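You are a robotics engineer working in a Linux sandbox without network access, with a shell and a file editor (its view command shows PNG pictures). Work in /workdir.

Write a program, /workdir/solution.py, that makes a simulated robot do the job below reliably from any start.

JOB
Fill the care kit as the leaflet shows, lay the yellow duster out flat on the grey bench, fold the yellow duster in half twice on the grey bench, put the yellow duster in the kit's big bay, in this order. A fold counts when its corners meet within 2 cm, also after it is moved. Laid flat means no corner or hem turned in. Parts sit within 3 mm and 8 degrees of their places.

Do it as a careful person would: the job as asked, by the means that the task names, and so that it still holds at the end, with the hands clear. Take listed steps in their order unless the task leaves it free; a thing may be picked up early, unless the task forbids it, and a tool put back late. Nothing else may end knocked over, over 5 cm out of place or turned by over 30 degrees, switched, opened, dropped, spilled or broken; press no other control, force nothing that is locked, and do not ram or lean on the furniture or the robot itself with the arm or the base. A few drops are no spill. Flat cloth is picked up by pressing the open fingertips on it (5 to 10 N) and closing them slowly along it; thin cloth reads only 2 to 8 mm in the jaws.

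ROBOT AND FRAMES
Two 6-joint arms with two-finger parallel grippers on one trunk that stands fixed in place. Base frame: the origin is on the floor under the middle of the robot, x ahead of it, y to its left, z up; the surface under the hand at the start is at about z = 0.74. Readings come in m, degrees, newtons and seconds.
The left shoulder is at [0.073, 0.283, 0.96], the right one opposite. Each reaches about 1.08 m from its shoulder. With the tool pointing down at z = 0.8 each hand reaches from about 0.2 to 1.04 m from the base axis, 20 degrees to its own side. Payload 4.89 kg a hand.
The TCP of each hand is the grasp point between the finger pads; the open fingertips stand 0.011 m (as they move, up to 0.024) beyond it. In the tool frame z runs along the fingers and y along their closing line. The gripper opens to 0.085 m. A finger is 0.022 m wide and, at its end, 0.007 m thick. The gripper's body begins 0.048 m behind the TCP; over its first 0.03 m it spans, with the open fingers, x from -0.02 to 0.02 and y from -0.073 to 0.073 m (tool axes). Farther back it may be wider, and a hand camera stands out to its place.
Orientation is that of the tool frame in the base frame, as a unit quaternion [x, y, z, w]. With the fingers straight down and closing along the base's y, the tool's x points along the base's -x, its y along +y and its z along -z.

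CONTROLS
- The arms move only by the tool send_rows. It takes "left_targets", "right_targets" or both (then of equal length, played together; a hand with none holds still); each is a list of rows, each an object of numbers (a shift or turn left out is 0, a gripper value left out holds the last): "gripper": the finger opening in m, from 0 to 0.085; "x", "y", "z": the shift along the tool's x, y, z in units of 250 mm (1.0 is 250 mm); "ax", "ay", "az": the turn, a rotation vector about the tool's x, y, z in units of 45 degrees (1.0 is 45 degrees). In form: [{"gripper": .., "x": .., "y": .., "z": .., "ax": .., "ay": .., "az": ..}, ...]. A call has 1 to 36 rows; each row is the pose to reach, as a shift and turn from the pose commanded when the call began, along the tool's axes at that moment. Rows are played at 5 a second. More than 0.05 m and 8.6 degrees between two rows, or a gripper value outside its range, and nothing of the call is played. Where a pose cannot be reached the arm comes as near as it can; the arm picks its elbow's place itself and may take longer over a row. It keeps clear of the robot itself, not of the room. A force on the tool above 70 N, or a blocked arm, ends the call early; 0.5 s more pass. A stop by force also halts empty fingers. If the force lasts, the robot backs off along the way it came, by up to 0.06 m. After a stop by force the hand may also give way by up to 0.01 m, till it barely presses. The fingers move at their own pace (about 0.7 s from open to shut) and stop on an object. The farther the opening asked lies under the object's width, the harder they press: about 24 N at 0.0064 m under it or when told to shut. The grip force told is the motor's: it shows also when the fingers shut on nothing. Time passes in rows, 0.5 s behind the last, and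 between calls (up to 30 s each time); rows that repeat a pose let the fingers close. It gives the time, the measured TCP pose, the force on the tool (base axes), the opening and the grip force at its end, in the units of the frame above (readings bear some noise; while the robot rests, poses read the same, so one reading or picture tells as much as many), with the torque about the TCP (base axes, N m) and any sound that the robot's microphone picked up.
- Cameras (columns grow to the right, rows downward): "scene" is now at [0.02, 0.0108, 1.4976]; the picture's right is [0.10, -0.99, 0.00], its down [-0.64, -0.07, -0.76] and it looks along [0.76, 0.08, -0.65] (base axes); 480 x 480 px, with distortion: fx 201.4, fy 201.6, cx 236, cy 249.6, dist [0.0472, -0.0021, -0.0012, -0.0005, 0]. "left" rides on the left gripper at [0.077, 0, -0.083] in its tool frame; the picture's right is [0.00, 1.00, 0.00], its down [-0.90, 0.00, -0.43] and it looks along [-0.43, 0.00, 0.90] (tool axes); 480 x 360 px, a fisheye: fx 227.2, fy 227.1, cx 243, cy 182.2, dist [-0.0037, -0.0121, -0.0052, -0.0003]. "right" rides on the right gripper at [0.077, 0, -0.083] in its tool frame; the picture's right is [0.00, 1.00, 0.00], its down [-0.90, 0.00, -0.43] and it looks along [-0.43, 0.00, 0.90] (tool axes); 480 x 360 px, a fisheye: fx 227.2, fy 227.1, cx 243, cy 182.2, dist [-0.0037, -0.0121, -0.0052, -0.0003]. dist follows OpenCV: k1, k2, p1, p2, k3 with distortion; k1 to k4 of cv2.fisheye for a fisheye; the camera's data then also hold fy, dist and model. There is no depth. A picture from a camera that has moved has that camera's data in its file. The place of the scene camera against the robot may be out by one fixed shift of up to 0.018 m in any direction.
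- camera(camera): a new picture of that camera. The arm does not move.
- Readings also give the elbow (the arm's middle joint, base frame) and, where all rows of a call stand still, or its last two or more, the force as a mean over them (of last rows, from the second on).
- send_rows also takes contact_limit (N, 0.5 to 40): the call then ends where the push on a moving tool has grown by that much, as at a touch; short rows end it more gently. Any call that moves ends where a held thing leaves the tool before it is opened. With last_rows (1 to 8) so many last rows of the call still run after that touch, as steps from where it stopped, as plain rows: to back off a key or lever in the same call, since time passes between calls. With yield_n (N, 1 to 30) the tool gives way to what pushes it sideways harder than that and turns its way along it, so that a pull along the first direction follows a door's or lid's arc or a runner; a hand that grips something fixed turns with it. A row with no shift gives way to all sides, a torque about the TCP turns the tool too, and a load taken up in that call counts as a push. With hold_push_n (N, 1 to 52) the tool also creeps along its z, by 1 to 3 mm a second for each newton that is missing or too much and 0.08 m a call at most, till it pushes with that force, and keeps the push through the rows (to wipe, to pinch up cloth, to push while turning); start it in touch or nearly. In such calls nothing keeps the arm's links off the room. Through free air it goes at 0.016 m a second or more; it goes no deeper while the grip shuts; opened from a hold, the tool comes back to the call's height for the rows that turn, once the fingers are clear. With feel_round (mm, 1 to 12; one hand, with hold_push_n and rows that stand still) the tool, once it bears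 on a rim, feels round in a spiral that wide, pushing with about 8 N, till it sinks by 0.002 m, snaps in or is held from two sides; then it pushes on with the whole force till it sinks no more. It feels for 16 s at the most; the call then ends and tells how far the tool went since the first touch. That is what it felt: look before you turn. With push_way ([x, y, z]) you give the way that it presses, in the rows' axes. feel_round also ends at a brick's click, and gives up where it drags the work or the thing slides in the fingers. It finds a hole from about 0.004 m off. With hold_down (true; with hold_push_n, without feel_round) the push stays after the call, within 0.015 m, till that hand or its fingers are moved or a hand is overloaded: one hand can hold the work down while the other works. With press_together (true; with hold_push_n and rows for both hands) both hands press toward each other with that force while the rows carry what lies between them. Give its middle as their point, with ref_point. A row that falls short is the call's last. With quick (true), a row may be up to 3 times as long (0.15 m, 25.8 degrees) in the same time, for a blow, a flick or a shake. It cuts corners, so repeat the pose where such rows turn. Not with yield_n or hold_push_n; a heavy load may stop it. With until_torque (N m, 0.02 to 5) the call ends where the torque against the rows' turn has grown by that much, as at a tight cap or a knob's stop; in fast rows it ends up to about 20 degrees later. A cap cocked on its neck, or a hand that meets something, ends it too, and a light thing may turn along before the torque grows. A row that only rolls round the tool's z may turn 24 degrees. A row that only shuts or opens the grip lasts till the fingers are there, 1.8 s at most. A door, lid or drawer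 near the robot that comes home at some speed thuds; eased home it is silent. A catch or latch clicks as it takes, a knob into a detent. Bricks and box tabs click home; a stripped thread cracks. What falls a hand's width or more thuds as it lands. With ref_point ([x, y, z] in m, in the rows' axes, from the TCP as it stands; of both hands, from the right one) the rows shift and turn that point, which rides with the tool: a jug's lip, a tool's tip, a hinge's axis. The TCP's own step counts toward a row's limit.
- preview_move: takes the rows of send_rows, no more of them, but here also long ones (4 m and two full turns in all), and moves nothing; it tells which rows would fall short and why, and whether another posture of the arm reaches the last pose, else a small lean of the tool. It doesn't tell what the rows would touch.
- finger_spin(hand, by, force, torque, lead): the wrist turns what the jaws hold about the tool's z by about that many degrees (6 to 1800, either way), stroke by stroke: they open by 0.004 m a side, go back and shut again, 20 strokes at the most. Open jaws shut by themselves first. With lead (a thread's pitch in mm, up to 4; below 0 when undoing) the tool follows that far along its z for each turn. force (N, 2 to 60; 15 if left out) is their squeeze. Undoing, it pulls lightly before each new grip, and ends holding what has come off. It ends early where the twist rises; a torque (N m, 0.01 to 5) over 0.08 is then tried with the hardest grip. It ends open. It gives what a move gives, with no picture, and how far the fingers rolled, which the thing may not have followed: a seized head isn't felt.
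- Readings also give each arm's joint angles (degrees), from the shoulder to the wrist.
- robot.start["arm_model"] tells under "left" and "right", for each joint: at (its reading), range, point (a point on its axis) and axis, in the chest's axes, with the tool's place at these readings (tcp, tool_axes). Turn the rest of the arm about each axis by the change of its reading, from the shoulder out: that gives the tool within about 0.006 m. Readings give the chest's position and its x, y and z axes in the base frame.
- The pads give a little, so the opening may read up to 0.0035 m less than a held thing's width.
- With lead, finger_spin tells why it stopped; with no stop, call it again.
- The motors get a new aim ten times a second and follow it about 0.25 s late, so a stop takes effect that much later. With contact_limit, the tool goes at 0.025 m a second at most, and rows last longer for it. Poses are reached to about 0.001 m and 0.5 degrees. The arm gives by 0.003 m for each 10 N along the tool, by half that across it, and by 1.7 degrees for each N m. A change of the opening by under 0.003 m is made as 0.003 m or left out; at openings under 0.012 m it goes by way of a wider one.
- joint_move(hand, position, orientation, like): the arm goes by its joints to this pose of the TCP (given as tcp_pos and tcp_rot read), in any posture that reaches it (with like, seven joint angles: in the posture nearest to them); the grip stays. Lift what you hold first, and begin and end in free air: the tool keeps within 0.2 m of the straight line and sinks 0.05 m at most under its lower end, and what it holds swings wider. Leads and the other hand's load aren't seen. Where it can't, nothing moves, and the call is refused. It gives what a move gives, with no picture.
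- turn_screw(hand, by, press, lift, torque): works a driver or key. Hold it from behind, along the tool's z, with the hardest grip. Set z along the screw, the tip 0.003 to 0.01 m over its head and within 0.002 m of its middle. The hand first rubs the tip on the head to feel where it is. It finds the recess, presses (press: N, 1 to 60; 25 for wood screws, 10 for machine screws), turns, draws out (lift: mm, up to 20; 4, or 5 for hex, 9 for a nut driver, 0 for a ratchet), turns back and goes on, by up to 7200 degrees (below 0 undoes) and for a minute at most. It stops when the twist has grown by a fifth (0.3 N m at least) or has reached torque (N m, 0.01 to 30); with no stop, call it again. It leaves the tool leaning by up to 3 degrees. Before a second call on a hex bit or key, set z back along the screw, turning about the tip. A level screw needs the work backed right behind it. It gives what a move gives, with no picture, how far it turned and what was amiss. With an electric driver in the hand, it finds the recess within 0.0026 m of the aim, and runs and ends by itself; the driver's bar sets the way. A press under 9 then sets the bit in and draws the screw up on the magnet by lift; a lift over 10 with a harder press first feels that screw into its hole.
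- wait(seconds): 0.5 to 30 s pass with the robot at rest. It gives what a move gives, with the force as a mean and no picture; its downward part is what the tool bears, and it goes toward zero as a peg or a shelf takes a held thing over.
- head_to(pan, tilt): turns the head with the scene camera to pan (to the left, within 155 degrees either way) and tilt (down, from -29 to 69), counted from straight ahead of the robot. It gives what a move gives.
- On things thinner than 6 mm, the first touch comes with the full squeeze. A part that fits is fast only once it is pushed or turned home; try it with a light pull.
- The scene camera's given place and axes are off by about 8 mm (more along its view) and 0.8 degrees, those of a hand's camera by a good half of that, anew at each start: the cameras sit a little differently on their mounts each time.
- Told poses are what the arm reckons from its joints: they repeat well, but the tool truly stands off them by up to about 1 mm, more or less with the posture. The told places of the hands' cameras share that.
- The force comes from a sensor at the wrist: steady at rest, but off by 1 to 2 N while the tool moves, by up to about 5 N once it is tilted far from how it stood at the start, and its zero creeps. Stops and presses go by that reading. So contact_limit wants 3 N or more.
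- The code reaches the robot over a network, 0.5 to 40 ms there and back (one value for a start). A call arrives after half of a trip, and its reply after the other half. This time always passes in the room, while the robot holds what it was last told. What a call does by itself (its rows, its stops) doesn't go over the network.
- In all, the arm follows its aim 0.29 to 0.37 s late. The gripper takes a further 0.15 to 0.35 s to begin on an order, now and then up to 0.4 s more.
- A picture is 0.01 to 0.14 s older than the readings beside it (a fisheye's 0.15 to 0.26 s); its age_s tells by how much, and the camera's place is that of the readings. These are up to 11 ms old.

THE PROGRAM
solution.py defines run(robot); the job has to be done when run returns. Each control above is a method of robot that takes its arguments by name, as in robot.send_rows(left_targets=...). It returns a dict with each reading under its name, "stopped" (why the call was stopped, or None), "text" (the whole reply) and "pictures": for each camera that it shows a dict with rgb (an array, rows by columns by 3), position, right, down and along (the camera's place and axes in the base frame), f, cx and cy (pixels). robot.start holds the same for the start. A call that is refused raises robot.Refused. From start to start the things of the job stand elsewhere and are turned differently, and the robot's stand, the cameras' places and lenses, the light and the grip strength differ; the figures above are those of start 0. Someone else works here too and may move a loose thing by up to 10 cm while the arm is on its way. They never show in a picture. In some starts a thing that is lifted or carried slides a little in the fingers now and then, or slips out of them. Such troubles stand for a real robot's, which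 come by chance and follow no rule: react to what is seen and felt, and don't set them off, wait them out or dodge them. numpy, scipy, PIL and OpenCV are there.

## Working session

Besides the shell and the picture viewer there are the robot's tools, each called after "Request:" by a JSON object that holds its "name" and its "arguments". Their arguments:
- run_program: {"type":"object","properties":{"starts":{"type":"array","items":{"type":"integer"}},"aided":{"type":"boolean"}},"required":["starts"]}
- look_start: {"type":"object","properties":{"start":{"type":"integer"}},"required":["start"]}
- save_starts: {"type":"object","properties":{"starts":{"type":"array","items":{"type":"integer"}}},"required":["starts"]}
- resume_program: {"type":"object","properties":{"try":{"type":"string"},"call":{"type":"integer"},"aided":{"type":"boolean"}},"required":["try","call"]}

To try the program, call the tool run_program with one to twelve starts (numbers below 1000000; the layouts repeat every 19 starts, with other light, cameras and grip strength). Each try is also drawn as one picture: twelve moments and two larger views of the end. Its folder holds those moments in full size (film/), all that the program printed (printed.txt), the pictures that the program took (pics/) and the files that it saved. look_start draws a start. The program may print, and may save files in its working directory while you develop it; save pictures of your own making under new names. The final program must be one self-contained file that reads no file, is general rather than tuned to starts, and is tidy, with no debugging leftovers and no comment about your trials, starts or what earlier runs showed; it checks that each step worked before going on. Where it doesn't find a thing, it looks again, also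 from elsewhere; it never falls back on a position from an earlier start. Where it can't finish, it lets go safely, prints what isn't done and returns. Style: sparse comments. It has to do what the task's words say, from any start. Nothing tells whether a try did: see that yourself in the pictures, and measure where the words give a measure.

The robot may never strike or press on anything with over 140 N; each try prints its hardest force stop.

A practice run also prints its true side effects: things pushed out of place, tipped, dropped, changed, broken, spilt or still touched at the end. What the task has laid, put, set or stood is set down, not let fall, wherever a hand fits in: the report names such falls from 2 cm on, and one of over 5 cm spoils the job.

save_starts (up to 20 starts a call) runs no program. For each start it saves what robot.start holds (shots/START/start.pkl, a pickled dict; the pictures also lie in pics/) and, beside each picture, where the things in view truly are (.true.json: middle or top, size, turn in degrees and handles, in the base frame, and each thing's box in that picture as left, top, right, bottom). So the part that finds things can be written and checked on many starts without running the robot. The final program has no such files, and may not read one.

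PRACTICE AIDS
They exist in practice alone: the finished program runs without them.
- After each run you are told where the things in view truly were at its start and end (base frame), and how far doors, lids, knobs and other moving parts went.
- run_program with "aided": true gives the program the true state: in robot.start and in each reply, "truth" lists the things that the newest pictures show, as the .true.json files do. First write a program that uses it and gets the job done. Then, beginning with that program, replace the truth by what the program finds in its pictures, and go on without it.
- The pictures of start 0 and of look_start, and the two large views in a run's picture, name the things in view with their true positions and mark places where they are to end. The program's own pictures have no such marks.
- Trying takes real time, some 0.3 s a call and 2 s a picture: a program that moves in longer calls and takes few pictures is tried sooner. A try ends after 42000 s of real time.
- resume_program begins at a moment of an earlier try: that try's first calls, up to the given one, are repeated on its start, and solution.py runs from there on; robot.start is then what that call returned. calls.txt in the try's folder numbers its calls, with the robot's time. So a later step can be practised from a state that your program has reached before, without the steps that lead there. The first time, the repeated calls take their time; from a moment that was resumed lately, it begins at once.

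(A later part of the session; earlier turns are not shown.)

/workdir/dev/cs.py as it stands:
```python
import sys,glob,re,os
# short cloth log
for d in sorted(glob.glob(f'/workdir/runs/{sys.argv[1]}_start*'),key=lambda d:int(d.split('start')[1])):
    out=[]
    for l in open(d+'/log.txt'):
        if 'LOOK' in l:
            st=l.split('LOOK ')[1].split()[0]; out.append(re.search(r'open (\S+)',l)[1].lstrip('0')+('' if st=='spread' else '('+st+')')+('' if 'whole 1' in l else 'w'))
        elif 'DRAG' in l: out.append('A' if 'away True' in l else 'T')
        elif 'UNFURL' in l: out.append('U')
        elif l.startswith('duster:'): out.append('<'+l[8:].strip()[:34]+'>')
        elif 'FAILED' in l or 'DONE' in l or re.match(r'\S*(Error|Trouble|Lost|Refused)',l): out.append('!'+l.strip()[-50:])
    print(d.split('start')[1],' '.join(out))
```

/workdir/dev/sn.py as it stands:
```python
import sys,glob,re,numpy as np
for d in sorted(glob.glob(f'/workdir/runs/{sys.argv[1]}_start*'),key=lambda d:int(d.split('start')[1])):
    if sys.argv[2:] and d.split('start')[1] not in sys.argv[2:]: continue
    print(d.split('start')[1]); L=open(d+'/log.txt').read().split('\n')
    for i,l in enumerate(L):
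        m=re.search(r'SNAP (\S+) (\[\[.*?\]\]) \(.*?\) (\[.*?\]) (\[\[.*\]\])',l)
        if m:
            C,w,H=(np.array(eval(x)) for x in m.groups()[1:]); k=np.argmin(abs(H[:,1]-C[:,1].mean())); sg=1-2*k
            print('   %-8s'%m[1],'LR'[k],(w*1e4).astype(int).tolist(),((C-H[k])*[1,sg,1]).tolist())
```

Request:
{"name": "run_program", "arguments": {"starts": [42,46,47,48,49,51,52,56,39,17,40,44], "aided": true}}

```text
start 42: the program ran to its end; ended at 393 s after 156 calls; force stops 0; side effects: none; picture: runs/056_start42/film.png
truly, at the start (base frame, m): green wax tin middle [0.778, -0.298, 0.763], turned 162.0 degrees; red wax tin middle [0.473, -0.229, 0.766], turned -152.0 degrees; oil bottle middle [0.666, -0.261, 0.79], turned -161.0 degrees; cream filler stick middle [0.49, -0.381, 0.783], turned -99.0 degrees; orange filler stick middle [0.518, -0.331, 0.783], turned -99.0 degrees; brown filler stick middle [0.613, -0.275, 0.783], turned -99.0 degrees; black filler stick middle [0.593, -0.335, 0.783], turned -99.0 degrees; round wax brush middle [0.669, -0.38, 0.788], turned -90.0 degrees; yellow duster middle [0.611, 0.032, 0.762], its own corners [[0.67, 0.067, 0.741], [0.701, -0.02, 0.741], [0.617, 0.049, 0.799], [0.584, 0.129, 0.741]], 21% lying open; grey bench top [0.745, 0.01, 0.74], turned -90.0 degrees; kit's big bay top [0.544, 0.335, 0.746], turned -90.0 degrees; care kit tray middle [0.605, 0.335, 0.751], turned -90.0 degrees; polish parts board middle [0.603, -0.336, 0.744], turned -99.0 degrees; care kit leaflet middle [0.929, 0.115, 0.873], turned -100.0 degrees
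truly, at the end (base frame, m): green wax tin middle [0.778, -0.298, 0.763], turned 162.0 degrees; red wax tin middle [0.473, -0.229, 0.766], turned -152.0 degrees; oil bottle middle [0.666, -0.261, 0.79], turned -161.0 degrees; cream filler stick middle [0.49, -0.381, 0.783], turned -99.0 degrees; orange filler stick middle [0.518, -0.331, 0.783], turned -99.0 degrees; brown filler stick middle [0.613, -0.275, 0.783], turned -99.0 degrees; black filler stick middle [0.593, -0.335, 0.783], turned -99.0 degrees; round wax brush middle [0.669, -0.38, 0.788], turned -90.0 degrees; yellow duster middle [0.543, 0.331, 0.75], its own corners [[0.473, 0.259, 0.752], [0.469, 0.256, 0.749], [0.465, 0.258, 0.749], [0.468, 0.259, 0.747]], 27% lying open; grey bench top [0.745, 0.01, 0.74], turned -90.0 degrees; kit's big bay top [0.544, 0.335, 0.746], turned -90.0 degrees; care kit tray middle [0.605, 0.335, 0.751], turned -90.0 degrees; care kit leaflet middle [0.929, 0.115, 0.873], turned -100.0 degrees

start 46: the program ran to its end; ended at 815 s after 278 calls; force stops 0; side effects: none; picture: runs/056_start46/film.png
truly, at the start (base frame, m): green wax tin middle [0.798, -0.36, 0.766], turned 40.0 degrees; red wax tin middle [0.526, -0.306, 0.766], turned -83.0 degrees; oil bottle middle [0.595, -0.259, 0.79], turned -162.0 degrees; cream filler stick middle [0.571, -0.386, 0.783], turned -88.0 degrees; orange filler stick middle [0.588, -0.331, 0.783], turned -88.0 degrees; brown filler stick middle [0.671, -0.258, 0.783], turned -88.0 degrees; black filler stick middle [0.663, -0.32, 0.783], turned -88.0 degrees; round wax brush middle [0.492, -0.362, 0.78], turned 65.0 degrees; yellow duster middle [0.574, 0.037, 0.761], its own corners [[0.627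, 0.062, 0.741], [0.672, -0.006, 0.741], [0.542, 0.08, 0.784], [0.516, 0.113, 0.741]], 20% lying open; grey bench top [0.795, 0.01, 0.74], turned -90.0 degrees; kit's big bay top [0.594, 0.335, 0.746], turned -90.0 degrees; care kit tray middle [0.655, 0.335, 0.751], turned -90.0 degrees; polish parts board middle [0.673, -0.32, 0.744], turned -88.0 degrees
truly, at the end (base frame, m): green wax tin middle [0.798, -0.36, 0.766], turned 40.0 degrees; red wax tin middle [0.526, -0.306, 0.766], turned -83.0 degrees; oil bottle middle [0.595, -0.259, 0.79], turned -162.0 degrees; cream filler stick middle [0.571, -0.386, 0.783], turned -88.0 degrees; orange filler stick middle [0.588, -0.331, 0.783], turned -88.0 degrees; brown filler stick middle [0.671, -0.258, 0.783], turned -88.0 degrees; black filler stick middle [0.663, -0.32, 0.783], turned -88.0 degrees; round wax brush middle [0.492, -0.362, 0.78], turned 65.0 degrees; yellow duster middle [0.638, 0.031, 0.743], its own corners [[0.757, 0.18, 0.745], [0.791, -0.126, 0.742], [0.476, -0.115, 0.741], [0.5, 0.189, 0.754]], 91% lying open; grey bench top [0.795, 0.01, 0.74], turned -90.0 degrees; kit's big bay top [0.594, 0.335, 0.746], turned -90.0 degrees; care kit tray middle [0.655, 0.335, 0.751], turned -90.0 degrees; care kit leaflet middle [0.943, -0.018, 0.873], turned -89.0 degrees; polish parts board middle [0.673, -0.32, 0.744], turned -88.0 degrees

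start 47: the program ran to its end; ended at 322 s after 140 calls; force stops 0; side effects: none; picture: runs/056_start47/film.png
truly, at the start (base frame, m): green wax tin middle [0.76, -0.415, 0.766], turned 0.0 degrees; red wax tin middle [0.51, -0.291, 0.766], turned -68.0 degrees; oil bottle middle [0.752, -0.34, 0.79], turned -177.0 degrees; cream filler stick middle [0.532, -0.435, 0.783], turned -85.0 degrees; orange filler stick middle [0.548, -0.379, 0.783], turned -85.0 degrees; brown filler stick middle [0.626, -0.302, 0.783], turned -85.0 degrees; black filler stick middle [0.622, -0.365, 0.783], turned -85.0 degrees; round wax brush middle [0.681, -0.297, 0.788], turned -171.0 degrees; yellow duster middle [0.623, -0.025, 0.763], its own corners [[0.66, 0.036, 0.741], [0.718, -0.036, 0.742], [0.592, -0.006, 0.794], [0.532, 0.024, 0.742]], 18% lying open; grey bench top [0.795, -0.04, 0.74], turned -90.0 degrees; kit's big bay top [0.594, 0.285, 0.746], turned -90.0 degrees; polish parts board middle [0.632, -0.364, 0.744], turned -85.0 degrees; care kit tray middle [0.655, 0.285, 0.751], turned -90.0 degrees
truly, at the end (base frame, m): green wax tin middle [0.76, -0.415, 0.766], turned 0.0 degrees; red wax tin middle [0.51, -0.291, 0.766], turned -68.0 degrees; oil bottle middle [0.752, -0.34, 0.79], turned -177.0 degrees; cream filler stick middle [0.532, -0.435, 0.783], turned -85.0 degrees; orange filler stick middle [0.548, -0.379, 0.783], turned -85.0 degrees; brown filler stick middle [0.626, -0.302, 0.783], turned -85.0 degrees; black filler stick middle [0.622, -0.365, 0.783], turned -85.0 degrees; round wax brush middle [0.681, -0.297, 0.788], turned -171.0 degrees; yellow duster middle [0.591, 0.288, 0.75], its own corners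 [[0.514, 0.359, 0.747], [0.518, 0.36, 0.752], [0.514, 0.363, 0.75], [0.514, 0.357, 0.748]], 27% lying open; grey bench top [0.795, -0.04, 0.74], turned -90.0 degrees; kit's big bay top [0.594, 0.285, 0.746], turned -90.0 degrees; care kit tray middle [0.655, 0.285, 0.751], turned -90.0 degrees

start 48: the program ran to its end; ended at 842 s after 278 calls; force stops 0; side effects: none; picture: runs/056_start48/film.png
truly, at the start (base frame, m): green wax tin middle [0.633, -0.327, 0.766], turned 154.0 degrees; red wax tin middle [0.395, -0.347, 0.763], turned 18.0 degrees; oil bottle middle [0.602, -0.246, 0.79], turned -179.0 degrees; cream filler stick middle [0.457, -0.381, 0.783], turned -86.0 degrees; orange filler stick middle [0.473, -0.325, 0.783], turned -86.0 degrees; brown filler stick middle [0.552, -0.249, 0.783], turned -86.0 degrees; black filler stick middle [0.547, -0.312, 0.783], turned -86.0 degrees; round wax brush middle [0.745, -0.252, 0.753], turned -85.0 degrees; yellow duster middle [0.538, -0.035, 0.762], its own corners [[0.598, 0.028, 0.741], [0.641, -0.07, 0.745], [0.504, -0.014, 0.798], [0.517, 0.04, 0.744]], 21% lying open; grey bench top [0.695, 0.01, 0.74], turned -90.0 degrees; kit's big bay top [0.494, 0.335, 0.746], turned -90.0 degrees; polish parts board middle [0.557, -0.311, 0.744], turned -86.0 degrees; care kit tray middle [0.555, 0.335, 0.751], turned -90.0 degrees; care kit leaflet middle [0.852, 0.115, 0.873], turned -94.0 degrees
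truly, at the end (base frame, m): green wax tin middle [0.633, -0.327, 0.766], turned 154.0 degrees; red wax tin middle [0.395, -0.347, 0.763], turned 18.0 degrees; oil bottle middle [0.602, -0.246, 0.79], turned -179.0 degrees; cream filler stick middle [0.457, -0.381, 0.783], turned -86.0 degrees; orange filler stick middle [0.473, -0.325, 0.783], turned -86.0 degrees; brown filler stick middle [0.552, -0.249, 0.783], turned -86.0 degrees; black filler stick middle [0.547, -0.312, 0.783], turned -86.0 degrees; round wax brush middle [0.745, -0.252, 0.753], turned -85.0 degrees; yellow duster middle [0.532, 0.026, 0.741], its own corners [[0.374, 0.182, 0.741], [0.689, 0.185, 0.742], [0.691, -0.134, 0.741], [0.381, -0.124, 0.741]], 100% lying open; grey bench top [0.695, 0.01, 0.74], turned -90.0 degrees; kit's big bay top [0.494, 0.335, 0.746], turned -90.0 degrees; care kit tray middle [0.555, 0.335, 0.751], turned -90.0 degrees; care kit leaflet middle [0.852, 0.115, 0.873], turned -94.0 degrees; polish parts board middle [0.557, -0.311, 0.744], turned -86.0 degrees

start 49: the program ran to its end; ended at 466 s after 190 calls; force stops 0; side effects: none; picture: runs/056_start49/film.png
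truly, at the start (base frame, m): green wax tin middle [0.825, -0.434, 0.763], turned 112.0 degrees; red wax tin middle [0.499, -0.298, 0.763], turned -103.0 degrees; oil bottle middle [0.699, -0.366, 0.79], turned -109.0 degrees; cream filler stick middle [0.554, -0.436, 0.783], turned -92.0 degrees; orange filler stick middle [0.576, -0.383, 0.783], turned -92.0 degrees; brown filler stick middle [0.664, -0.316, 0.783], turned -92.0 degrees; black filler stick middle [0.651, -0.378, 0.783], turned -92.0 degrees; round wax brush middle [0.759, -0.3, 0.788], turned 135.0 degrees; yellow duster middle [0.597, -0.011, 0.762], its own corners [[0.666, 0.018, 0.741], [0.667, -0.083, 0.741], [0.595, 0.016, 0.801], [0.629, 0.089, 0.741]], 19% lying open; grey bench top [0.795, -0.04, 0.74], turned -90.0 degrees; kit's big bay top [0.594, 0.285, 0.746], turned -90.0 degrees; polish parts board middle [0.661, -0.378, 0.744], turned -92.0 degrees; care kit tray middle [0.655, 0.285, 0.751], turned -90.0 degrees; care kit leaflet middle [0.946, 0.034, 0.873], turned -87.0 degrees
truly, at the end (base frame, m): green wax tin middle [0.825, -0.434, 0.763], turned 112.0 degrees; red wax tin middle [0.499, -0.298, 0.763], turned -103.0 degrees; oil bottle middle [0.699, -0.366, 0.79], turned -109.0 degrees; cream filler stick middle [0.554, -0.436, 0.783], turned -92.0 degrees; orange filler stick middle [0.576, -0.383, 0.783], turned -92.0 degrees; brown filler stick middle [0.664, -0.316, 0.783], turned -92.0 degrees; black filler stick middle [0.651, -0.378, 0.783], turned -92.0 degrees; round wax brush middle [0.759, -0.3, 0.788], turned 135.0 degrees; yellow duster middle [0.593, 0.286, 0.75], its own corners [[0.52, 0.365, 0.748], [0.514, 0.357, 0.757], [0.518, 0.354, 0.756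], [0.519, 0.361, 0.747]], 27% lying open; grey bench top [0.795, -0.04, 0.74], turned -90.0 degrees; kit's big bay top [0.594, 0.285, 0.746], turned -90.0 degrees; care kit tray middle [0.655, 0.285, 0.751], turned -90.0 degrees; care kit leaflet middle [0.946, 0.034, 0.873], turned -87.0 degrees

start 51: the program ran to its end; ended at 299 s after 124 calls; force stops 0; side effects: none; picture: runs/056_start51/film.png
truly, at the start (base frame, m): green wax tin middle [0.822, -0.387, 0.764], turned -54.0 degrees; red wax tin middle [0.495, -0.331, 0.762], turned -44.0 degrees; oil bottle middle [0.753, -0.297, 0.79], turned -44.0 degrees; cream filler stick middle [0.559, -0.367, 0.783], turned -92.0 degrees; orange filler stick middle [0.581, -0.314, 0.783], turned -92.0 degrees; brown filler stick middle [0.668, -0.248, 0.783], turned -92.0 degrees; black filler stick middle [0.656, -0.309, 0.783], turned -92.0 degrees; round wax brush middle [0.706, -0.23, 0.788], turned -180.0 degrees; yellow duster middle [0.633, 0.066, 0.764], its own corners [[0.704, 0.089, 0.741], [0.706, -0.004, 0.745], [0.587, 0.086, 0.793], [0.652, 0.161, 0.741]], 19% lying open; grey bench top [0.795, 0.01, 0.74], turned -90.0 degrees; kit's big bay top [0.594, 0.335, 0.746], turned -90.0 degrees; care kit tray middle [0.655, 0.335, 0.751], turned -90.0 degrees; polish parts board middle [0.666, -0.31, 0.744], turned -92.0 degrees; care kit leaflet middle [0.95, -0.017, 0.873], turned -90.0 degrees
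truly, at the end (base frame, m): green wax tin middle [0.822, -0.387, 0.764], turned -54.0 degrees; red wax tin middle [0.495, -0.331, 0.762], turned -44.0 degrees; oil bottle middle [0.753, -0.297, 0.79], turned -44.0 degrees; cream filler stick middle [0.559, -0.367, 0.783], turned -92.0 degrees; orange filler stick middle [0.581, -0.314, 0.783], turned -92.0 degrees; brown filler stick middle [0.668, -0.248, 0.783], turned -92.0 degrees; black filler stick middle [0.656, -0.309, 0.783], turned -92.0 degrees; round wax brush middle [0.706, -0.23, 0.788], turned -180.0 degrees; yellow duster middle [0.592, 0.335, 0.75], its own corners [[0.518, 0.27, 0.756], [0.518, 0.26, 0.747], [0.514, 0.26, 0.749], [0.514, 0.265, 0.75]], 26% lying open; grey bench top [0.795, 0.01, 0.74], turned -90.0 degrees; kit's big bay top [0.594, 0.335, 0.746], turned -90.0 degrees; care kit tray middle [0.655, 0.335, 0.751], turned -90.0 degrees

start 52: the program ran to its end; ended at 449 s after 176 calls; force stops 0; side effects: none; picture: runs/056_start52/film.png
truly, at the start (base frame, m): green wax tin middle [0.723, -0.33, 0.766], turned -153.0 degrees; red wax tin middle [0.561, -0.362, 0.766], turned 90.0 degrees; oil bottle middle [0.75, -0.236, 0.79], turned -74.0 degrees; cream filler stick middle [0.515, -0.362, 0.783], turned -92.0 degrees; orange filler stick middle [0.537, -0.309, 0.783], turned -92.0 degrees; brown filler stick middle [0.624, -0.241, 0.783], turned -92.0 degrees; black filler stick middle [0.612, -0.303, 0.783], turned -92.0 degrees; round wax brush middle [0.655, -0.379, 0.788], turned 129.0 degrees; yellow duster middle [0.576, 0.027, 0.759], its own corners [[0.637, 0.057, 0.741], [0.66, -0.037, 0.741], [0.581, 0.069, 0.79], [0.558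, 0.101, 0.741]], 20% lying open; grey bench top [0.795, 0.01, 0.74], turned -90.0 degrees; kit's big bay top [0.594, 0.335, 0.746], turned -90.0 degrees; care kit tray middle [0.655, 0.335, 0.751], turned -90.0 degrees; polish parts board middle [0.622, -0.303, 0.744], turned -92.0 degrees; care kit leaflet middle [0.947, -0.031, 0.873], turned -83.0 degrees
truly, at the end (base frame, m): green wax tin middle [0.723, -0.33, 0.766], turned -153.0 degrees; red wax tin middle [0.561, -0.362, 0.766], turned 90.0 degrees; oil bottle middle [0.75, -0.236, 0.79], turned -74.0 degrees; cream filler stick middle [0.515, -0.362, 0.783], turned -92.0 degrees; orange filler stick middle [0.537, -0.309, 0.783], turned -92.0 degrees; brown filler stick middle [0.624, -0.241, 0.783], turned -92.0 degrees; black filler stick middle [0.612, -0.303, 0.783], turned -92.0 degrees; round wax brush middle [0.655, -0.379, 0.788], turned 129.0 degrees; yellow duster middle [0.587, 0.332, 0.75], its own corners [[0.513, 0.259, 0.747], [0.515, 0.256, 0.749], [0.507, 0.26, 0.751], [0.522, 0.262, 0.763]], 27% lying open; grey bench top [0.795, 0.01, 0.74], turned -90.0 degrees; kit's big bay top [0.594, 0.335, 0.746], turned -90.0 degrees; care kit tray middle [0.655, 0.335, 0.751], turned -90.0 degrees

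start 56: the program ran to its end; ended at 340 s after 140 calls; force stops 0; side effects: none; picture: runs/056_start56/film.png
truly, at the start (base frame, m): green wax tin middle [0.832, -0.272, 0.766], turned -69.0 degrees; red wax tin middle [0.556, -0.19, 0.765], turned -10.0 degrees; oil bottle middle [0.794, -0.188, 0.79], turned 20.0 degrees; cream filler stick middle [0.61, -0.274, 0.783], turned -89.0 degrees; orange filler stick middle [0.629, -0.22, 0.783], turned -89.0 degrees; brown filler stick middle [0.712, -0.148, 0.783], turned -89.0 degrees; black filler stick middle [0.703, -0.21, 0.783], turned -89.0 degrees; round wax brush middle [0.877, -0.176, 0.78], turned 78.0 degrees; yellow duster middle [0.685, 0.13, 0.759], its own corners [[0.742, 0.178, 0.741], [0.783, 0.082, 0.744], [0.675, 0.172, 0.785], [0.612, 0.211, 0.745]], 22% lying open; grey bench top [0.845, 0.11, 0.74], turned -90.0 degrees; kit's big bay top [0.644, 0.435, 0.746], turned -90.0 degrees; care kit tray middle [0.705, 0.435, 0.751], turned -90.0 degrees; polish parts board middle [0.713, -0.21, 0.744], turned -89.0 degrees
truly, at the end (base frame, m): green wax tin middle [0.832, -0.272, 0.766], turned -69.0 degrees; red wax tin middle [0.556, -0.19, 0.765], turned -10.0 degrees; oil bottle middle [0.794, -0.188, 0.79], turned 20.0 degrees; cream filler stick middle [0.61, -0.274, 0.783], turned -89.0 degrees; orange filler stick middle [0.629, -0.22, 0.783], turned -89.0 degrees; brown filler stick middle [0.712, -0.148, 0.783], turned -89.0 degrees; black filler stick middle [0.703, -0.21, 0.783], turned -89.0 degrees; round wax brush middle [0.877, -0.176, 0.78], turned 78.0 degrees; yellow duster middle [0.643, 0.433, 0.75], its own corners [[0.571, 0.362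, 0.747], [0.574, 0.362, 0.752], [0.567, 0.361, 0.75], [0.568, 0.357, 0.749]], 26% lying open; grey bench top [0.845, 0.11, 0.74], turned -90.0 degrees; kit's big bay top [0.644, 0.435, 0.746], turned -90.0 degrees; care kit tray middle [0.705, 0.435, 0.751], turned -90.0 degrees

start 39: the program ran to its end; ended at 641 s after 245 calls; force stops 0; side effects: none; picture: runs/056_start39/film.png
truly, at the start (base frame, m): green wax tin middle [0.846, -0.156, 0.766], turned 48.0 degrees; red wax tin middle [0.563, -0.156, 0.766], turned -125.0 degrees; oil bottle middle [0.92, -0.259, 0.757], turned 89.0 degrees; cream filler stick middle [0.599, -0.278, 0.783], turned -89.0 degrees; orange filler stick middle [0.618, -0.224, 0.783], turned -89.0 degrees; brown filler stick middle [0.703, -0.153, 0.783], turned -89.0 degrees; black filler stick middle [0.693, -0.215, 0.783], turned -89.0 degrees; round wax brush middle [0.736, -0.254, 0.788], turned 76.0 degrees; yellow duster middle [0.665, 0.077, 0.761], its own corners [[0.732, 0.108, 0.748], [0.743, 0.009, 0.746], [0.628, 0.101, 0.792], [0.671, 0.191, 0.741]], 21% lying open; grey bench top [0.845, 0.11, 0.74], turned -90.0 degrees; kit's big bay top [0.644, 0.435, 0.746], turned -90.0 degrees; care kit tray middle [0.705, 0.435, 0.751], turned -90.0 degrees; polish parts board middle [0.703, -0.215, 0.744], turned -89.0 degrees
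truly, at the end (base frame, m): green wax tin middle [0.846, -0.156, 0.766], turned 48.0 degrees; red wax tin middle [0.563, -0.156, 0.766], turned -125.0 degrees; oil bottle middle [0.92, -0.259, 0.757], turned 89.0 degrees; cream filler stick middle [0.599, -0.278, 0.783], turned -89.0 degrees; orange filler stick middle [0.618, -0.224, 0.783], turned -89.0 degrees; brown filler stick middle [0.703, -0.153, 0.783], turned -89.0 degrees; black filler stick middle [0.693, -0.215, 0.783], turned -89.0 degrees; round wax brush middle [0.736, -0.254, 0.788], turned 76.0 degrees; yellow duster middle [0.642, 0.437, 0.751], its own corners [[0.574, 0.365, 0.763], [0.575, 0.362, 0.747], [0.574, 0.358, 0.748], [0.565, 0.361, 0.748]], 27% lying open; grey bench top [0.845, 0.11, 0.74], turned -90.0 degrees; kit's big bay top [0.644, 0.435, 0.746], turned -90.0 degrees; care kit tray middle [0.705, 0.435, 0.751], turned -90.0 degrees

start 17: the program ran to its end; ended at 747 s after 300 calls; force stops 0; side effects: none; picture: runs/056_start17/film.png
truly, at the start (base frame, m): green wax tin middle [0.797, -0.485, 0.766], turned 16.0 degrees; red wax tin middle [0.58, -0.349, 0.766], turned -93.0 degrees; oil bottle middle [0.785, -0.404, 0.79], turned 163.0 degrees; cream filler stick middle [0.57, -0.473, 0.783], turned -93.0 degrees; orange filler stick middle [0.592, -0.42, 0.783], turned -93.0 degrees; brown filler stick middle [0.68, -0.354, 0.783], turned -93.0 degrees; black filler stick middle [0.668, -0.416, 0.783], turned -93.0 degrees; round wax brush middle [0.76, -0.347, 0.788], turned 74.0 degrees; yellow duster middle [0.687, -0.069, 0.76], its own corners [[0.755, -0.033, 0.754], [0.763, -0.142, 0.741], [0.654, -0.023, 0.784], [0.698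, 0.043, 0.741]], 21% lying open; grey bench top [0.845, -0.09, 0.74], turned -90.0 degrees; kit's big bay top [0.644, 0.235, 0.746], turned -90.0 degrees; polish parts board middle [0.678, -0.416, 0.744], turned -93.0 degrees; care kit tray middle [0.705, 0.235, 0.751], turned -90.0 degrees
truly, at the end (base frame, m): green wax tin middle [0.797, -0.485, 0.766], turned 16.0 degrees; red wax tin middle [0.58, -0.349, 0.766], turned -93.0 degrees; oil bottle middle [0.785, -0.404, 0.79], turned 163.0 degrees; cream filler stick middle [0.57, -0.473, 0.783], turned -93.0 degrees; orange filler stick middle [0.592, -0.42, 0.783], turned -93.0 degrees; brown filler stick middle [0.68, -0.354, 0.783], turned -93.0 degrees; black filler stick middle [0.668, -0.416, 0.783], turned -93.0 degrees; round wax brush middle [0.821, -0.361, 0.761], turned 89.0 degrees; yellow duster middle [0.648, 0.23, 0.752], its own corners [[0.568, 0.293, 0.751], [0.567, 0.311, 0.755], [0.564, 0.295, 0.747], [0.586, 0.29, 0.76]], 27% lying open; grey bench top [0.845, -0.09, 0.74], turned -90.0 degrees; kit's big bay top [0.644, 0.235, 0.746], turned -90.0 degrees; care kit tray middle [0.705, 0.235, 0.751], turned -90.0 degrees

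start 40: the program ran to its end; ended at 497 s after 200 calls; force stops 0; side effects: none; picture: runs/056_start40/film.png
truly, at the start (base frame, m): green wax tin middle [0.511, -0.24, 0.766], turned 22.0 degrees; red wax tin middle [0.444, -0.337, 0.764], turned 176.0 degrees; oil bottle middle [0.732, -0.236, 0.79], turned -5.0 degrees; cream filler stick middle [0.514, -0.383, 0.783], turned -76.0 degrees; orange filler stick middle [0.52, -0.326, 0.783], turned -76.0 degrees; brown filler stick middle [0.586, -0.238, 0.783], turned -76.0 degrees; black filler stick middle [0.591, -0.3, 0.783], turned -76.0 degrees; round wax brush middle [0.699, -0.319, 0.788], turned 16.0 degrees; yellow duster middle [0.604, -0.014, 0.762], its own corners [[0.658, 0.052, 0.741], [0.701, -0.038, 0.741], [0.585, 0.014, 0.797], [0.57, 0.089, 0.741]], 20% lying open; grey bench top [0.745, 0.01, 0.74], turned -90.0 degrees; kit's big bay top [0.544, 0.335, 0.746], turned -90.0 degrees; polish parts board middle [0.601, -0.298, 0.744], turned -76.0 degrees; care kit tray middle [0.605, 0.335, 0.751], turned -90.0 degrees
truly, at the end (base frame, m): green wax tin middle [0.511, -0.24, 0.766], turned 22.0 degrees; red wax tin middle [0.444, -0.337, 0.763], turned 176.0 degrees; oil bottle middle [0.796, -0.22, 0.757], turned -76.0 degrees; cream filler stick middle [0.514, -0.383, 0.783], turned -76.0 degrees; orange filler stick middle [0.52, -0.326, 0.783], turned -76.0 degrees; brown filler stick middle [0.621, -0.26, 0.756], turned 96.0 degrees; black filler stick middle [0.591, -0.3, 0.783], turned -76.0 degrees; round wax brush middle [0.699, -0.319, 0.788], turned 16.0 degrees; yellow duster middle [0.541, 0.335, 0.75], its own corners [[0.465, 0.257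, 0.749], [0.468, 0.261, 0.747], [0.484, 0.272, 0.767], [0.461, 0.263, 0.753]], 27% lying open; grey bench top [0.745, 0.01, 0.74], turned -90.0 degrees; kit's big bay top [0.544, 0.335, 0.746], turned -90.0 degrees; care kit tray middle [0.605, 0.335, 0.751], turned -90.0 degrees

start 44: the program ran to its end; ended at 773 s after 295 calls; force stops 0; side effects: none; picture: runs/056_start44/film.png
truly, at the start (base frame, m): green wax tin middle [0.892, -0.367, 0.763], turned -48.0 degrees; red wax tin middle [0.668, -0.29, 0.766], turned -83.0 degrees; oil bottle middle [0.802, -0.335, 0.79], turned -70.0 degrees; cream filler stick middle [0.617, -0.42, 0.783], turned -97.0 degrees; orange filler stick middle [0.643, -0.369, 0.783], turned -97.0 degrees; brown filler stick middle [0.736, -0.309, 0.783], turned -97.0 degrees; black filler stick middle [0.719, -0.37, 0.783], turned -97.0 degrees; round wax brush middle [0.81, -0.434, 0.788], turned -83.0 degrees; yellow duster middle [0.729, -0.073, 0.761], its own corners [[0.77, -0.007, 0.741], [0.832, -0.083, 0.743], [0.684, -0.052, 0.79], [0.663, 0.025, 0.741]], 21% lying open; grey bench top [0.895, -0.04, 0.74], turned -90.0 degrees; kit's big bay top [0.694, 0.285, 0.746], turned -90.0 degrees; polish parts board middle [0.728, -0.371, 0.744], turned -97.0 degrees; care kit tray middle [0.755, 0.285, 0.751], turned -90.0 degrees
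truly, at the end (base frame, m): green wax tin middle [0.892, -0.367, 0.763], turned -48.0 degrees; red wax tin middle [0.668, -0.29, 0.766], turned -83.0 degrees; oil bottle middle [0.802, -0.335, 0.79], turned -70.0 degrees; cream filler stick middle [0.617, -0.42, 0.783], turned -97.0 degrees; orange filler stick middle [0.643, -0.369, 0.783], turned -97.0 degrees; brown filler stick middle [0.736, -0.309, 0.783], turned -97.0 degrees; black filler stick middle [0.719, -0.37, 0.783], turned -97.0 degrees; round wax brush middle [0.81, -0.434, 0.788], turned -83.0 degrees; yellow duster middle [0.692, 0.288, 0.75], its own corners [[0.618, 0.357, 0.754], [0.616, 0.356, 0.747], [0.615, 0.362, 0.749], [0.615, 0.359, 0.753]], 26% lying open; grey bench top [0.895, -0.04, 0.74], turned -90.0 degrees; kit's big bay top [0.694, 0.285, 0.746], turned -90.0 degrees; care kit tray middle [0.755, 0.285, 0.751], turned -90.0 degrees
```

```bash
cd /workdir/dev; python3 cs.py 056; python3 fs.py 056
```

```text
17 .21 A .5 T .91 A 1.0 .51(fold) .31(fold_again)w .27(fold_again) .26(turn_round) !816r] FAILED the fingers do not get all its layers .27w A .3 A .58 T .87 A .99 .5(fold) .32(fold_again)w .27(fold_again) .27(turn_round) .27(stow) ![300 747s 3460r] ALL DONE
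39 .21 A <the fingers did not get hold of it> .22 A <it slipped out of the fingers> .43 A <the fingers did not get hold of it> .46 A .45 U .3 A <stopped in row 3 (right hand): the> .33 A <stopped in row 3 (right hand): the> .33 U .28 A .5 T .62 A .98 .52(fold) .29(fold_again)w .26(fold_again) .26(turn_round) .27(stow) ![245 641s 2901r] ALL DONE
40 .2 A <the fingers did not get hold of it> .21 A <the fingers did not get hold of it> .24 U .39 A .52 T .83 A <the fingers did not get hold of it> .81 A .88 A .99 .5(fold) .29(fold_again)w .28(fold_again) .27(turn_round) .27(stow) ![200 497s 2282r] ALL DONE
42 .21 A .37 T .7 A .95 A .99 .5(fold) .3(fold_again)w .27(fold_again) .26(turn_round) .27(stow) ![156 393s 1976r] ALL DONE
44 .21 A .49 T .48w A .45 U .36 A <it slipped out of the fingers> .38 A <the fingers did not get hold of it> .37 U .27 A .47 T .61 A .96 T .82 A .99 A 1.0 .51(fold) .29(fold_again)w .27(fold_again) .27(turn_round) .26(stow) ![295 773s 3762r] ALL DONE
46 .2 A .39 A .84 A .77 A .95 A .98 A .99 A .99 A 1.0 A .97 A 1.0 A 1.0 A 1.0 A 1.0 A 1.0 A .97 A !77 814s 3730r] FAILED it does not come to lie flat
47 .18 A .73 T .81 A 1.0 .5(fold) .29(fold_again)w .26(fold_again) .27(turn_round) .27(stow) ![140 322s 1597r] ALL DONE
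48 .21 A .47 T .6w A 1.0 A .98 A 1.0 A 1.0 A 1.0 A 1.0 A 1.0 A .98 A .99 A 1.0 A 1.0 A .99 A 1.0 A !77 841s 3641r] FAILED it does not come to lie flat
49 .19 A <the fingers did not get hold of it> .2 A <the fingers did not get hold of it> .2 U .29 A .47 T .85 A .99 A .99 .51(fold) .29(fold_again)w .27(fold_again) .27(turn_round) .27(stow) ![190 466s 2356r] ALL DONE
51 .19 A .81 A .99 .52(fold) .31(fold_again)w .26(fold_again) .26(turn_round) .26(stow) ![124 299s 1406r] ALL DONE
52 .2 A <it slipped out of the fingers> .28 A .55w T .73 A .94 A 1.0 .49(fold) .3(fold_again)w .27(fold_again) .27(turn_round) .27(stow) ![176 449s 2191r] ALL DONE
56 .22 A .45 T .92w A .99 .5(fold) .3(fold_again)w .27(fold_again) .27(turn_round) .26(stow) ![140 340s 1706r] ALL DONE
17
   flat sides [315, 319, 323, 321] flaw [3.2, 5.1] true [314, 317, 316, 311, 445, 445] top 0.747
   fold       [8.6, 11.2] sides [157, 322, 154, 320] flaw [4, 7] [[-3, -8, 1, 741], [-6, -8, 5, 741]] 
   fold_again 24.9 sides [157, 167, 166, 157] flaw [9, 13] [[10, -2, 2], [-9, -8, 2], [7, 11, 1], [-7, 1, 9]] 
   turn_round 25.6 sides [165, 159, 156, 167] flaw [8, 10] [[-10, 1, 3], [9, 9, 2], [-7, -11, 1], [8, 0, 9]] 
      FAILED the fingers do not get all its layers
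   flat sides [319, 318, 319, 317] flaw [3.3, 5.9] true [313, 312, 311, 314, 446, 438] top 0.756
   fold       [7.5, 14.5] sides [157, 324, 157, 317] flaw [6, 10] [[-4, -6, 2, 741], [-7, -12, 4, 741]] 
   fold_again 27.3 sides [157, 163, 173, 157] flaw [9, 12] [[6, 4, 7], [0, -14, 6], [5, -1, 1], [-12, 10, 11]] 
   turn_round 26.9 sides [169, 157, 157, 163] flaw [9, 12] [[-6, -4, 7], [1, 13, 6], [-6, 0, 1], [12, -11, 11]] 
   stow       28.8 sides [168, 156, 161, 164] flaw [10, 12] [[-3, -4, 11], [-4, 14, 15], [-7, -2, 7], [15, -7, 20]] 
39
   flat sides [310, 317, 318, 316] flaw [4.2, 5.9] true [308, 316, 314, 304, 442, 436] top 0.75
   fold       [6.8, 14.0] sides [156, 318, 155, 322] flaw [7, 10] [[-6, -12, -4, 745], [-6, -3, -1, 742]] 
   fold_again 20.1 sides [162, 154, 162, 165] flaw [5, 8] [[0, -10, 14], [-5, -1, 1], [-2, 6, 2], [7, 5, 5]] 
   turn_round 20.2 sides [162, 163, 162, 156] flaw [5, 9] [[-1, 10, 14], [6, 0, 1], [2, -6, 2], [-7, -5, 5]] 
   stow       17.9 sides [153, 162, 160, 157] flaw [3, 4] [[2, 3, 23], [3, 0, 7], [2, -4, 8], [-7, -1, 8]] 
40
   flat sides [315, 320, 322, 313] flaw [3.7, 5.4] true [317, 311, 312, 309, 438, 446] top 0.751
   fold       [7.2, 11.4] sides [156, 318, 156, 321] flaw [5, 7] [[0, 6, 4, 741], [-3, -11, 0, 741]] 
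   fold_again 33.6 sides [164, 160, 167, 165] flaw [7, 10] [[2, 7, 5], [2, 1, 1], [-16, -10, 22], [12, 1, 7]] 
   turn_round 34.0 sides [166, 166, 162, 161] flaw [6, 9] [[-2, -7, 4], [-3, -1, 1], [16, 10, 22], [-12, -2, 7]] 
   stow       30.2 sides [162, 164, 158, 157] flaw [3, 5] [[-5, -6, 9], [-2, -2, 7], [14, 9, 27], [-9, 0, 13]] 
42
   flat sides [313, 319, 322, 320] flaw [3.6, 5.9] true [305, 314, 318, 315, 446, 440] top 0.748
   fold       [5.4, 10.2] sides [157, 319, 156, 325] flaw [6, 10] [[-6, -8, -2, 745], [4, 3, 2, 741]] 
   fold_again 8.4 sides [164, 161, 168, 158] flaw [3, 5] [[-3, -3, 6], [0, 3, 4], [3, 2, 3], [0, -1, 1]] 
   turn_round 9.0 sides [169, 159, 161, 161] flaw [4, 6] [[3, 4, 6], [1, -2, 4], [-3, -2, 3], [0, 1, 1]] 
   stow       8.6 sides [158, 157, 160, 157] flaw [4, 6] [[4, 1, 12], [0, -2, 9], [-4, 0, 9], [-1, 1, 7]] 
44
   flat sides [319, 313, 317, 316] flaw [5.0, 6.3] true [315, 309, 309, 314, 444, 438] top 0.751
   fold       [7.1, 10.2] sides [156, 318, 156, 322] flaw [4, 7] [[-5, 5, 0, 741], [-1, 10, -2, 743]] 
   fold_again 10.0 sides [164, 161, 166, 162] flaw [4, 7] [[0, 3, 9], [-2, 4, 1], [-1, -5, 3], [2, 0, 8]] 
   turn_round 8.8 sides [165, 162, 164, 162] flaw [4, 7] [[1, -2, 8], [2, -3, 1], [0, 5, 3], [-3, 1, 7]] 
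   stow       7.7 sides [159, 155, 160, 159] flaw [2, 5] [[2, -1, 14], [0, -2, 7], [-1, 4, 9], [-1, 1, 13]] 
46
      FAILED it does not come to lie flat
47
   flat sides [313, 319, 320, 319] flaw [2.6, 4.1] true [317, 313, 314, 316, 447, 444] top 0.747
   fold       [4.5, 7.3] sides [156, 318, 162, 316] flaw [10, 15] [[0, -4, -2, 743], [-2, 7, 0, 742]] 
   fold_again 7.0 sides [167, 158, 157, 160] flaw [4, 8] [[0, -1, 1], [-1, 2, 6], [2, -4, 4], [0, 2, 3]] 
   turn_round 5.7 sides [157, 161, 165, 160] flaw [6, 8] [[0, 1, 1], [2, -1, 6], [-1, 3, 4], [0, -2, 3]] 
   stow       6.5 sides [159, 158, 158, 156] flaw [2, 4] [[-1, -1, 7], [3, 0, 12], [-1, 3, 10], [-1, -3, 8]] 
48
      FAILED it does not come to lie flat
49
   flat sides [322, 310, 308, 322] flaw [7.1, 7.9] true [303, 310, 313, 286, 417, 440] top 0.749
   fold       [4.5, 6.4] sides [158, 317, 153, 318] flaw [5, 6] [[-4, 0, 2, 742], [2, -6, -1, 742]] 
   fold_again 16.2 sides [165, 163, 167, 159] flaw [7, 9] [[-5, -6, 2], [5, 2, 12], [2, 5, 11], [-4, -2, 1]] 
   turn_round 15.7 sides [165, 159, 164, 165] flaw [6, 9] [[4, 6, 2], [-5, -2, 12], [0, -4, 11], [2, 2, 1]] 
   stow       13.7 sides [158, 155, 159, 162] flaw [4, 6] [[2, 6, 8], [-4, -2, 17], [0, -5, 16], [1, 2, 7]] 
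51
   flat sides [318, 311, 314, 320] flaw [5.7, 6.6] true [304, 310, 311, 310, 446, 428] top 0.753
   fold       [8.1, 13.7] sides [151, 321, 162, 329] flaw [7, 11] [[-10, -5, -8, 749], [-8, 1, -1, 742]] 
   fold_again 17.5 sides [166, 160, 164, 158] flaw [5, 8] [[1, -10, 9], [-3, 5, 1], [2, 5, 3], [2, 0, 5]] 
   turn_round 18.8 sides [164, 161, 165, 160] flaw [5, 8] [[-2, 11, 8], [5, -5, 1], [0, -5, 3], [-1, 0, 4]] 
   stow       13.5 sides [156, 161, 161, 158] flaw [3, 5] [[2, 6, 16], [2, -4, 7], [-2, -4, 9], [-2, 1, 10]] 
52
   flat sides [316, 318, 318, 317] flaw [4.9, 7.6] true [312, 316, 307, 314, 448, 434] top 0.754
   fold       [5.1, 9.2] sides [157, 317, 157, 324] flaw [6, 8] [[4, -3, -1, 743], [-2, 9, 0, 741]] 
   fold_again 16.2 sides [166, 158, 163, 162] flaw [5, 8] [[0, 1, 1], [-2, 3, 2], [6, 2, 4], [-6, -4, 13]] 
   turn_round 16.4 sides [164, 163, 166, 160] flaw [5, 9] [[0, -1, 1], [2, -2, 2], [-6, -1, 3], [5, 6, 13]] 
   stow       19.3 sides [168, 148, 185, 166] flaw [16, 14] [[-1, 0, 7], [1, -3, 9], [-7, 1, 11], [8, 3, 23]] 
56
   flat sides [317, 318, 318, 320] flaw [3.3, 6.2] true [313, 312, 316, 312, 443, 443] top 0.746
   fold       [7.3, 10.2] sides [159, 319, 155, 318] flaw [5, 7] [[2, -7, -1, 742], [2, -10, 0, 741]] 
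   fold_again 10.4 sides [164, 160, 164, 160] flaw [4, 6] [[0, -4, 1], [-4, -4, 6], [4, 2, 3], [-1, 4, 3]] 
   turn_round 11.5 sides [164, 162, 164, 160] flaw [4, 6] [[-2, 4, 1], [4, 4, 7], [-5, -2, 3], [1, -4, 3]] 
   stow       8.4 sides [158, 160, 160, 159] flaw [3, 6] [[1, 2, 7], [4, 2, 12], [-3, 1, 10], [-2, -3, 9]] 
```

```bash
cd /workdir/dev && python3 sn.py 056
```

```text
17
   scooped  R [23, 32] [[-7, 1, 16], [268, 36, -11], [287, 18, -16], [-8, 3, 17]]
   laid     R [28, 32] [[0, 1, 17], [21, 15, -6], [37, -4, -9], [-1, 4, 20]]
   scooped  R [23, 23] [[-11, -8, 26], [281, 23, -12], [290, 11, -16], [-7, -15, 16]]
   laid     R [23, 23] [[0, -7, 27], [29, 14, -9], [35, 2, -13], [0, -15, 18]]
   scooped  L [44, 47] [[-11, -14, 28], [-9, 5, 23], [-10, -10, 19], [-4, -15, 15]]
   laid     L [44, 52] [[1, -14, 31], [1, 5, 25], [-1, -11, 22], [2, -15, 15]]
39
   scooped  L [23, 32] [[-10, -6, 21], [283, 9, -16], [286, 16, -16], [-12, 7, 27]]
   laid     L [23, 40] [[-1, -6, 23], [20, 3, -8], [24, 10, -7], [-1, 7, 29]]
   scooped  R [40, 40] [[-10, -3, 24], [-5, 4, 8], [-7, 10, 14], [-14, 8, 27]]
   laid     R [40, 40] [[-2, 1, 26], [-2, 5, 8], [-2, 12, 13], [-5, 9, 27]]
40
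   scooped  L [27, 23] [[280, 21, -12], [280, 15, -16], [-1, -1, 4], [-13, 9, 30]]
   laid     L [27, 27] [[28, 17, -8], [28, 11, -10], [-1, -1, 4], [-1, 9, 32]]
   scooped  R [42, 46] [[-9, 9, 19], [-7, 5, 13], [0, -9, 4], [-12, 0, 30]]
   laid     R [42, 46] [[-1, 9, 20], [-1, 5, 14], [1, -10, 3], [1, -1, 31]]
42
   scooped  L [28, 32] [[-10, 1, 21], [-9, 9, 21], [288, 19, -14], [287, 16, -16]]
   laid     L [28, 32] [[-1, 1, 23], [0, 9, 22], [34, 10, -7], [31, 7, -9]]
   scooped  R [40, 47] [[-9, 3, 25], [-11, 7, 26], [-12, 4, 27], [-10, 3, 19]]
   laid     R [40, 47] [[3, 3, 26], [1, 6, 27], [1, 4, 29], [0, 3, 21]]
44
   scooped  R [28, 23] [[-10, 4, 20], [288, 3, -16], [288, 13, -15], [-10, 8, 23]]
   laid     R [28, 23] [[-1, 4, 23], [28, 6, -9], [29, 15, -6], [-1, 8, 25]]
   scooped  L [41, 41] [[-10, 2, 27], [-8, 2, 16], [-9, 11, 19], [-12, 5, 28]]
   laid     L [41, 41] [[2, 2, 28], [-1, 3, 18], [0, 11, 21], [1, 5, 30]]
46
47
   scooped  R [22, 22] [[287, 15, -15], [-11, 5, 21], [-10, 11, 22], [286, 11, -13]]
   laid     R [22, 22] [[31, 10, -9], [-1, 5, 23], [0, 11, 22], [31, 6, -5]]
   scooped  L [41, 47] [[-10, 14, 17], [-11, 12, 27], [-12, 15, 27], [-10, 11, 21]]
   laid     L [41, 52] [[-2, 14, 20], [1, 12, 28], [0, 15, 28], [-1, 11, 22]]
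48
49
   scooped  R [23, 28] [[284, 11, -13], [-11, 9, 25], [-10, 5, 21], [288, 12, -15]]
   laid     R [23, 28] [[24, 18, -8], [1, 9, 27], [0, 5, 24], [25, 13, -9]]
   scooped  L [40, 40] [[-7, 12, 14], [-12, 5, 25], [-10, 0, 24], [-7, 7, 11]]
   laid     L [40, 40] [[-2, 11, 16], [-1, 4, 28], [0, -1, 26], [-2, 6, 14]]
51
   scooped  L [23, 44] [[-10, -5, 20], [287, -6, -16], [293, -6, -14], [-7, -2, 16]]
   laid     L [23, 28] [[-1, -4, 23], [26, 12, -9], [31, 12, -4], [0, -2, 17]]
   scooped  R [40, 47] [[-12, -5, 29], [-9, 6, 16], [-12, 6, 24], [-13, 0, 28]]
   laid     R [40, 47] [[1, -5, 31], [-2, 7, 19], [-1, 6, 27], [0, 1, 31]]
52
   scooped  L [28, 28] [[290, 7, -15], [285, 10, -14], [-10, 11, 24], [-8, 4, 17]]
   laid     L [32, 28] [[28, 11, -9], [27, 12, -8], [0, 11, 25], [-1, 4, 19]]
   scooped  R [40, 44] [[-9, 8, 16], [-8, 11, 18], [-12, 8, 27], [-8, 3, 22]]
   laid     R [40, 44] [[-2, 9, 17], [-1, 11, 19], [0, 8, 29], [1, 3, 22]]
56
   scooped  L [25, 28] [[289, 6, -16], [-9, 2, 19], [-11, 9, 25], [286, 14, -15]]
   laid     L [32, 32] [[31, 6, -6], [0, 2, 22], [1, 10, 27], [30, 13, -6]]
   scooped  R [40, 51] [[-8, 4, 13], [-8, 3, 22], [-11, 8, 26], [-9, 11, 17]]
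   laid     R [40, 51] [[-4, 6, 14], [-2, 3, 22], [-4, 6, 25], [-4, 11, 18]]
```

```bash
cd /workdir/dev; grep LOOK ../runs/056_start46/log.txt | cut -c1-190 | tail -12;  grep LOOK ../runs/056_start48/log.txt | cut -c1-190 | tail -13; grep "LOOK spread" ../runs/056_start49/log.txt | cut -c1-190 | tail -3; python3 looks.py 056 4 0.75 46:8,10,12,14 48:3,5,8,12 49:6,7
```

```text
[88 241s 1216r] LOOK spread area 0.99 open 0.95 whole 1 sides [318.7, 320.9, 290.4, 316.6] flaw [16.7, 12.5] true [287.0, 307.1, 307.3, 305.3, 438.4, 414.2] top 0.759 
[104 293s 1455r] LOOK spread area 1.01 open 0.98 whole 1 sides [321.3, 322.5, 311.8, 307.2] flaw [8.2, 13.2] true [302.0, 308.3, 308.3, 307.3, 442.7, 423.7] top 0.754 
[120 339s 1701r] LOOK spread area 1.01 open 0.99 whole 1 sides [325.0, 323.4, 310.2, 303.0] flaw [9.4, 13.5] true [314.3, 317.0, 308.5, 291.5, 439.9, 430.1] top 0.756 
[136 390s 1934r] LOOK spread area 1.02 open 0.99 whole 1 sides [322.5, 316.1, 316.6, 311.5] flaw [8.4, 12.0] true [313.1, 316.1, 307.1, 303.3, 446.4, 429.6] top 0.754 
[152 442s 2167r] LOOK spread area 1.04 open 1.0 whole 1 sides [318.0, 320.6, 322.5, 318.4] flaw [6.8, 11.2] true [317.0, 317.0, 305.4, 309.5, 449.0, 433.6] top 0.754 
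[168 493s 2385r] LOOK spread area 1.01 open 0.97 whole 1 sides [323.8, 325.0, 311.1, 299.2] flaw [8.5, 12.8] true [313.1, 316.2, 308.1, 287.3, 433.5, 431.8] top 0.756 
[184 538s 2575r] LOOK spread area 1.03 open 1.0 whole 1 sides [316.5, 317.8, 320.7, 318.1] flaw [6.8, 11.5] true [311.0, 317.0, 306.5, 304.3, 440.6, 435.1] top 0.754 
[200 585s 2758r] LOOK spread area 1.03 open 1.0 whole 1 sides [317.5, 317.5, 320.6, 318.6] flaw [7.2, 11.0] true [311.1, 319.0, 306.3, 305.4, 442.7, 435.1] top 0.754 
[216 631s 2939r] LOOK spread area 1.04 open 1.0 whole 1 sides [318.0, 318.8, 321.2, 318.5] flaw [7.2, 10.5] true [312.1, 319.0, 306.3, 305.4, 443.4, 435.1] top 0.754 
[232 678s 3112r] LOOK spread area 1.04 open 1.0 whole 1 sides [316.7, 320.6, 321.5, 319.0] flaw [7.7, 11.2] true [314.0, 319.0, 307.4, 305.4, 445.5, 435.0] top 0.754 
[248 724s 3286r] LOOK spread area 1.03 open 1.0 whole 1 sides [317.5, 312.9, 321.1, 320.7] flaw [7.7, 11.5] true [313.0, 314.1, 298.3, 305.3, 434.9, 435.0] top 0.754 
[264 770s 3503r] LOOK spread area 1.01 open 0.97 whole 1 sides [322.5, 326.8, 311.6, 298.5] flaw [8.9, 12.9] true [315.2, 316.1, 304.9, 286.3, 432.0, 431.7] top 0.755 
[72 186s 926r] LOOK spread area 1.02 open 1.0 whole 1 sides [314.7, 316.2, 319.0, 319.4] flaw [9.9, 14.8] true [310.2, 317.1, 305.0, 304.3, 442.0, 432.3] top 0.75 
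[88 233s 1143r] LOOK spread area 0.99 open 0.98 whole 1 sides [316.1, 305.4, 319.9, 305.1] flaw [13.3, 13.2] true [306.0, 316.0, 304.1, 308.0, 440.6, 432.1] top 0.757 
[104 283s 1382r] LOOK spread area 1.03 open 1.0 whole 1 sides [315.1, 317.4, 319.3, 320.9] flaw [8.8, 12.5] true [312.0, 315.0, 306.2, 305.0, 442.0, 433.5] top 0.749 
[120 336s 1612r] LOOK spread area 1.03 open 1.0 whole 1 sides [316.8, 317.3, 320.0, 321.1] flaw [8.2, 12.8] true [315.1, 315.1, 308.4, 306.0, 444.2, 435.8] top 0.749 
[136 389s 1840r] LOOK spread area 1.04 open 1.0 whole 1 sides [316.0, 319.2, 320.2, 322.1] flaw [8.7, 13.0] true [315.0, 318.0, 308.2, 306.1, 445.5, 436.3] top 0.749 
[152 445s 2070r] LOOK spread area 1.04 open 1.0 whole 1 sides [316.5, 319.2, 321.5, 321.3] flaw [8.5, 13.3] true [315.1, 318.1, 309.0, 305.3, 447.0, 435.0] top 0.749 
[168 497s 2287r] LOOK spread area 1.03 open 1.0 whole 1 sides [316.0, 318.5, 320.0, 319.8] flaw [8.6, 13.3] true [313.0, 318.0, 308.2, 306.1, 446.2, 434.2] top 0.749 
[184 544s 2467r] LOOK spread area 1.03 open 0.98 whole 1 sides [317.0, 316.0, 318.8, 318.5] flaw [8.7, 13.6] true [313.0, 314.0, 307.1, 306.0, 441.2, 435.6] top 0.749 
[200 592s 2649r] LOOK spread area 1.03 open 0.99 whole 1 sides [316.5, 317.2, 319.2, 320.5] flaw [8.4, 13.0] true [314.0, 316.0, 308.1, 306.0, 444.1, 435.6] top 0.749 
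[216 643s 2858r] LOOK spread area 1.04 open 1.0 whole 1 sides [316.1, 318.8, 321.1, 321.0] flaw [9.0, 12.7] true [315.1, 318.0, 309.0, 307.2, 446.2, 437.1] top 0.749 
[232 695s 3061r] LOOK spread area 1.03 open 1.0 whole 1 sides [316.4, 318.7, 320.2, 320.3] flaw [9.3, 13.1] true [314.0, 318.0, 309.1, 306.2, 446.9, 434.9] top 0.749 
[248 748s 3263r] LOOK spread area 1.04 open 0.99 whole 1 sides [316.3, 319.9, 321.2, 321.1] flaw [8.9, 13.1] true [313.0, 318.0, 309.2, 306.0, 446.2, 434.9] top 0.749 
[264 800s 3470r] LOOK spread area 1.04 open 1.0 whole 1 sides [316.9, 319.8, 321.0, 320.9] flaw [9.0, 13.1] true [314.0, 318.0, 309.1, 306.1, 447.6, 434.2] top 0.749 
[90 219s 1122r] LOOK spread area 0.87 open 0.85 whole 1 sides [258.5, 316.6, 314.3, 289.0] flaw [19.4, 31.1] true [280.2, 221.0, 281.4, 265.0, 348.4, 391.7] top 0.776 
[106 264s 1376r] LOOK spread area 1.00 open 0.99 whole 1 sides [320.2, 318.0, 303.1, 315.7] flaw [7.4, 8.7] true [308.2, 308.0, 309.1, 287.0, 418.4, 438.4] top 0.754 
[122 313s 1613r] LOOK spread area 1.01 open 0.99 whole 1 sides [321.6, 310.3, 308.3, 321.5] flaw [7.1, 7.9] true [302.9, 310.2, 313.2, 286.0, 416.6, 440.0] top 0.749 
```

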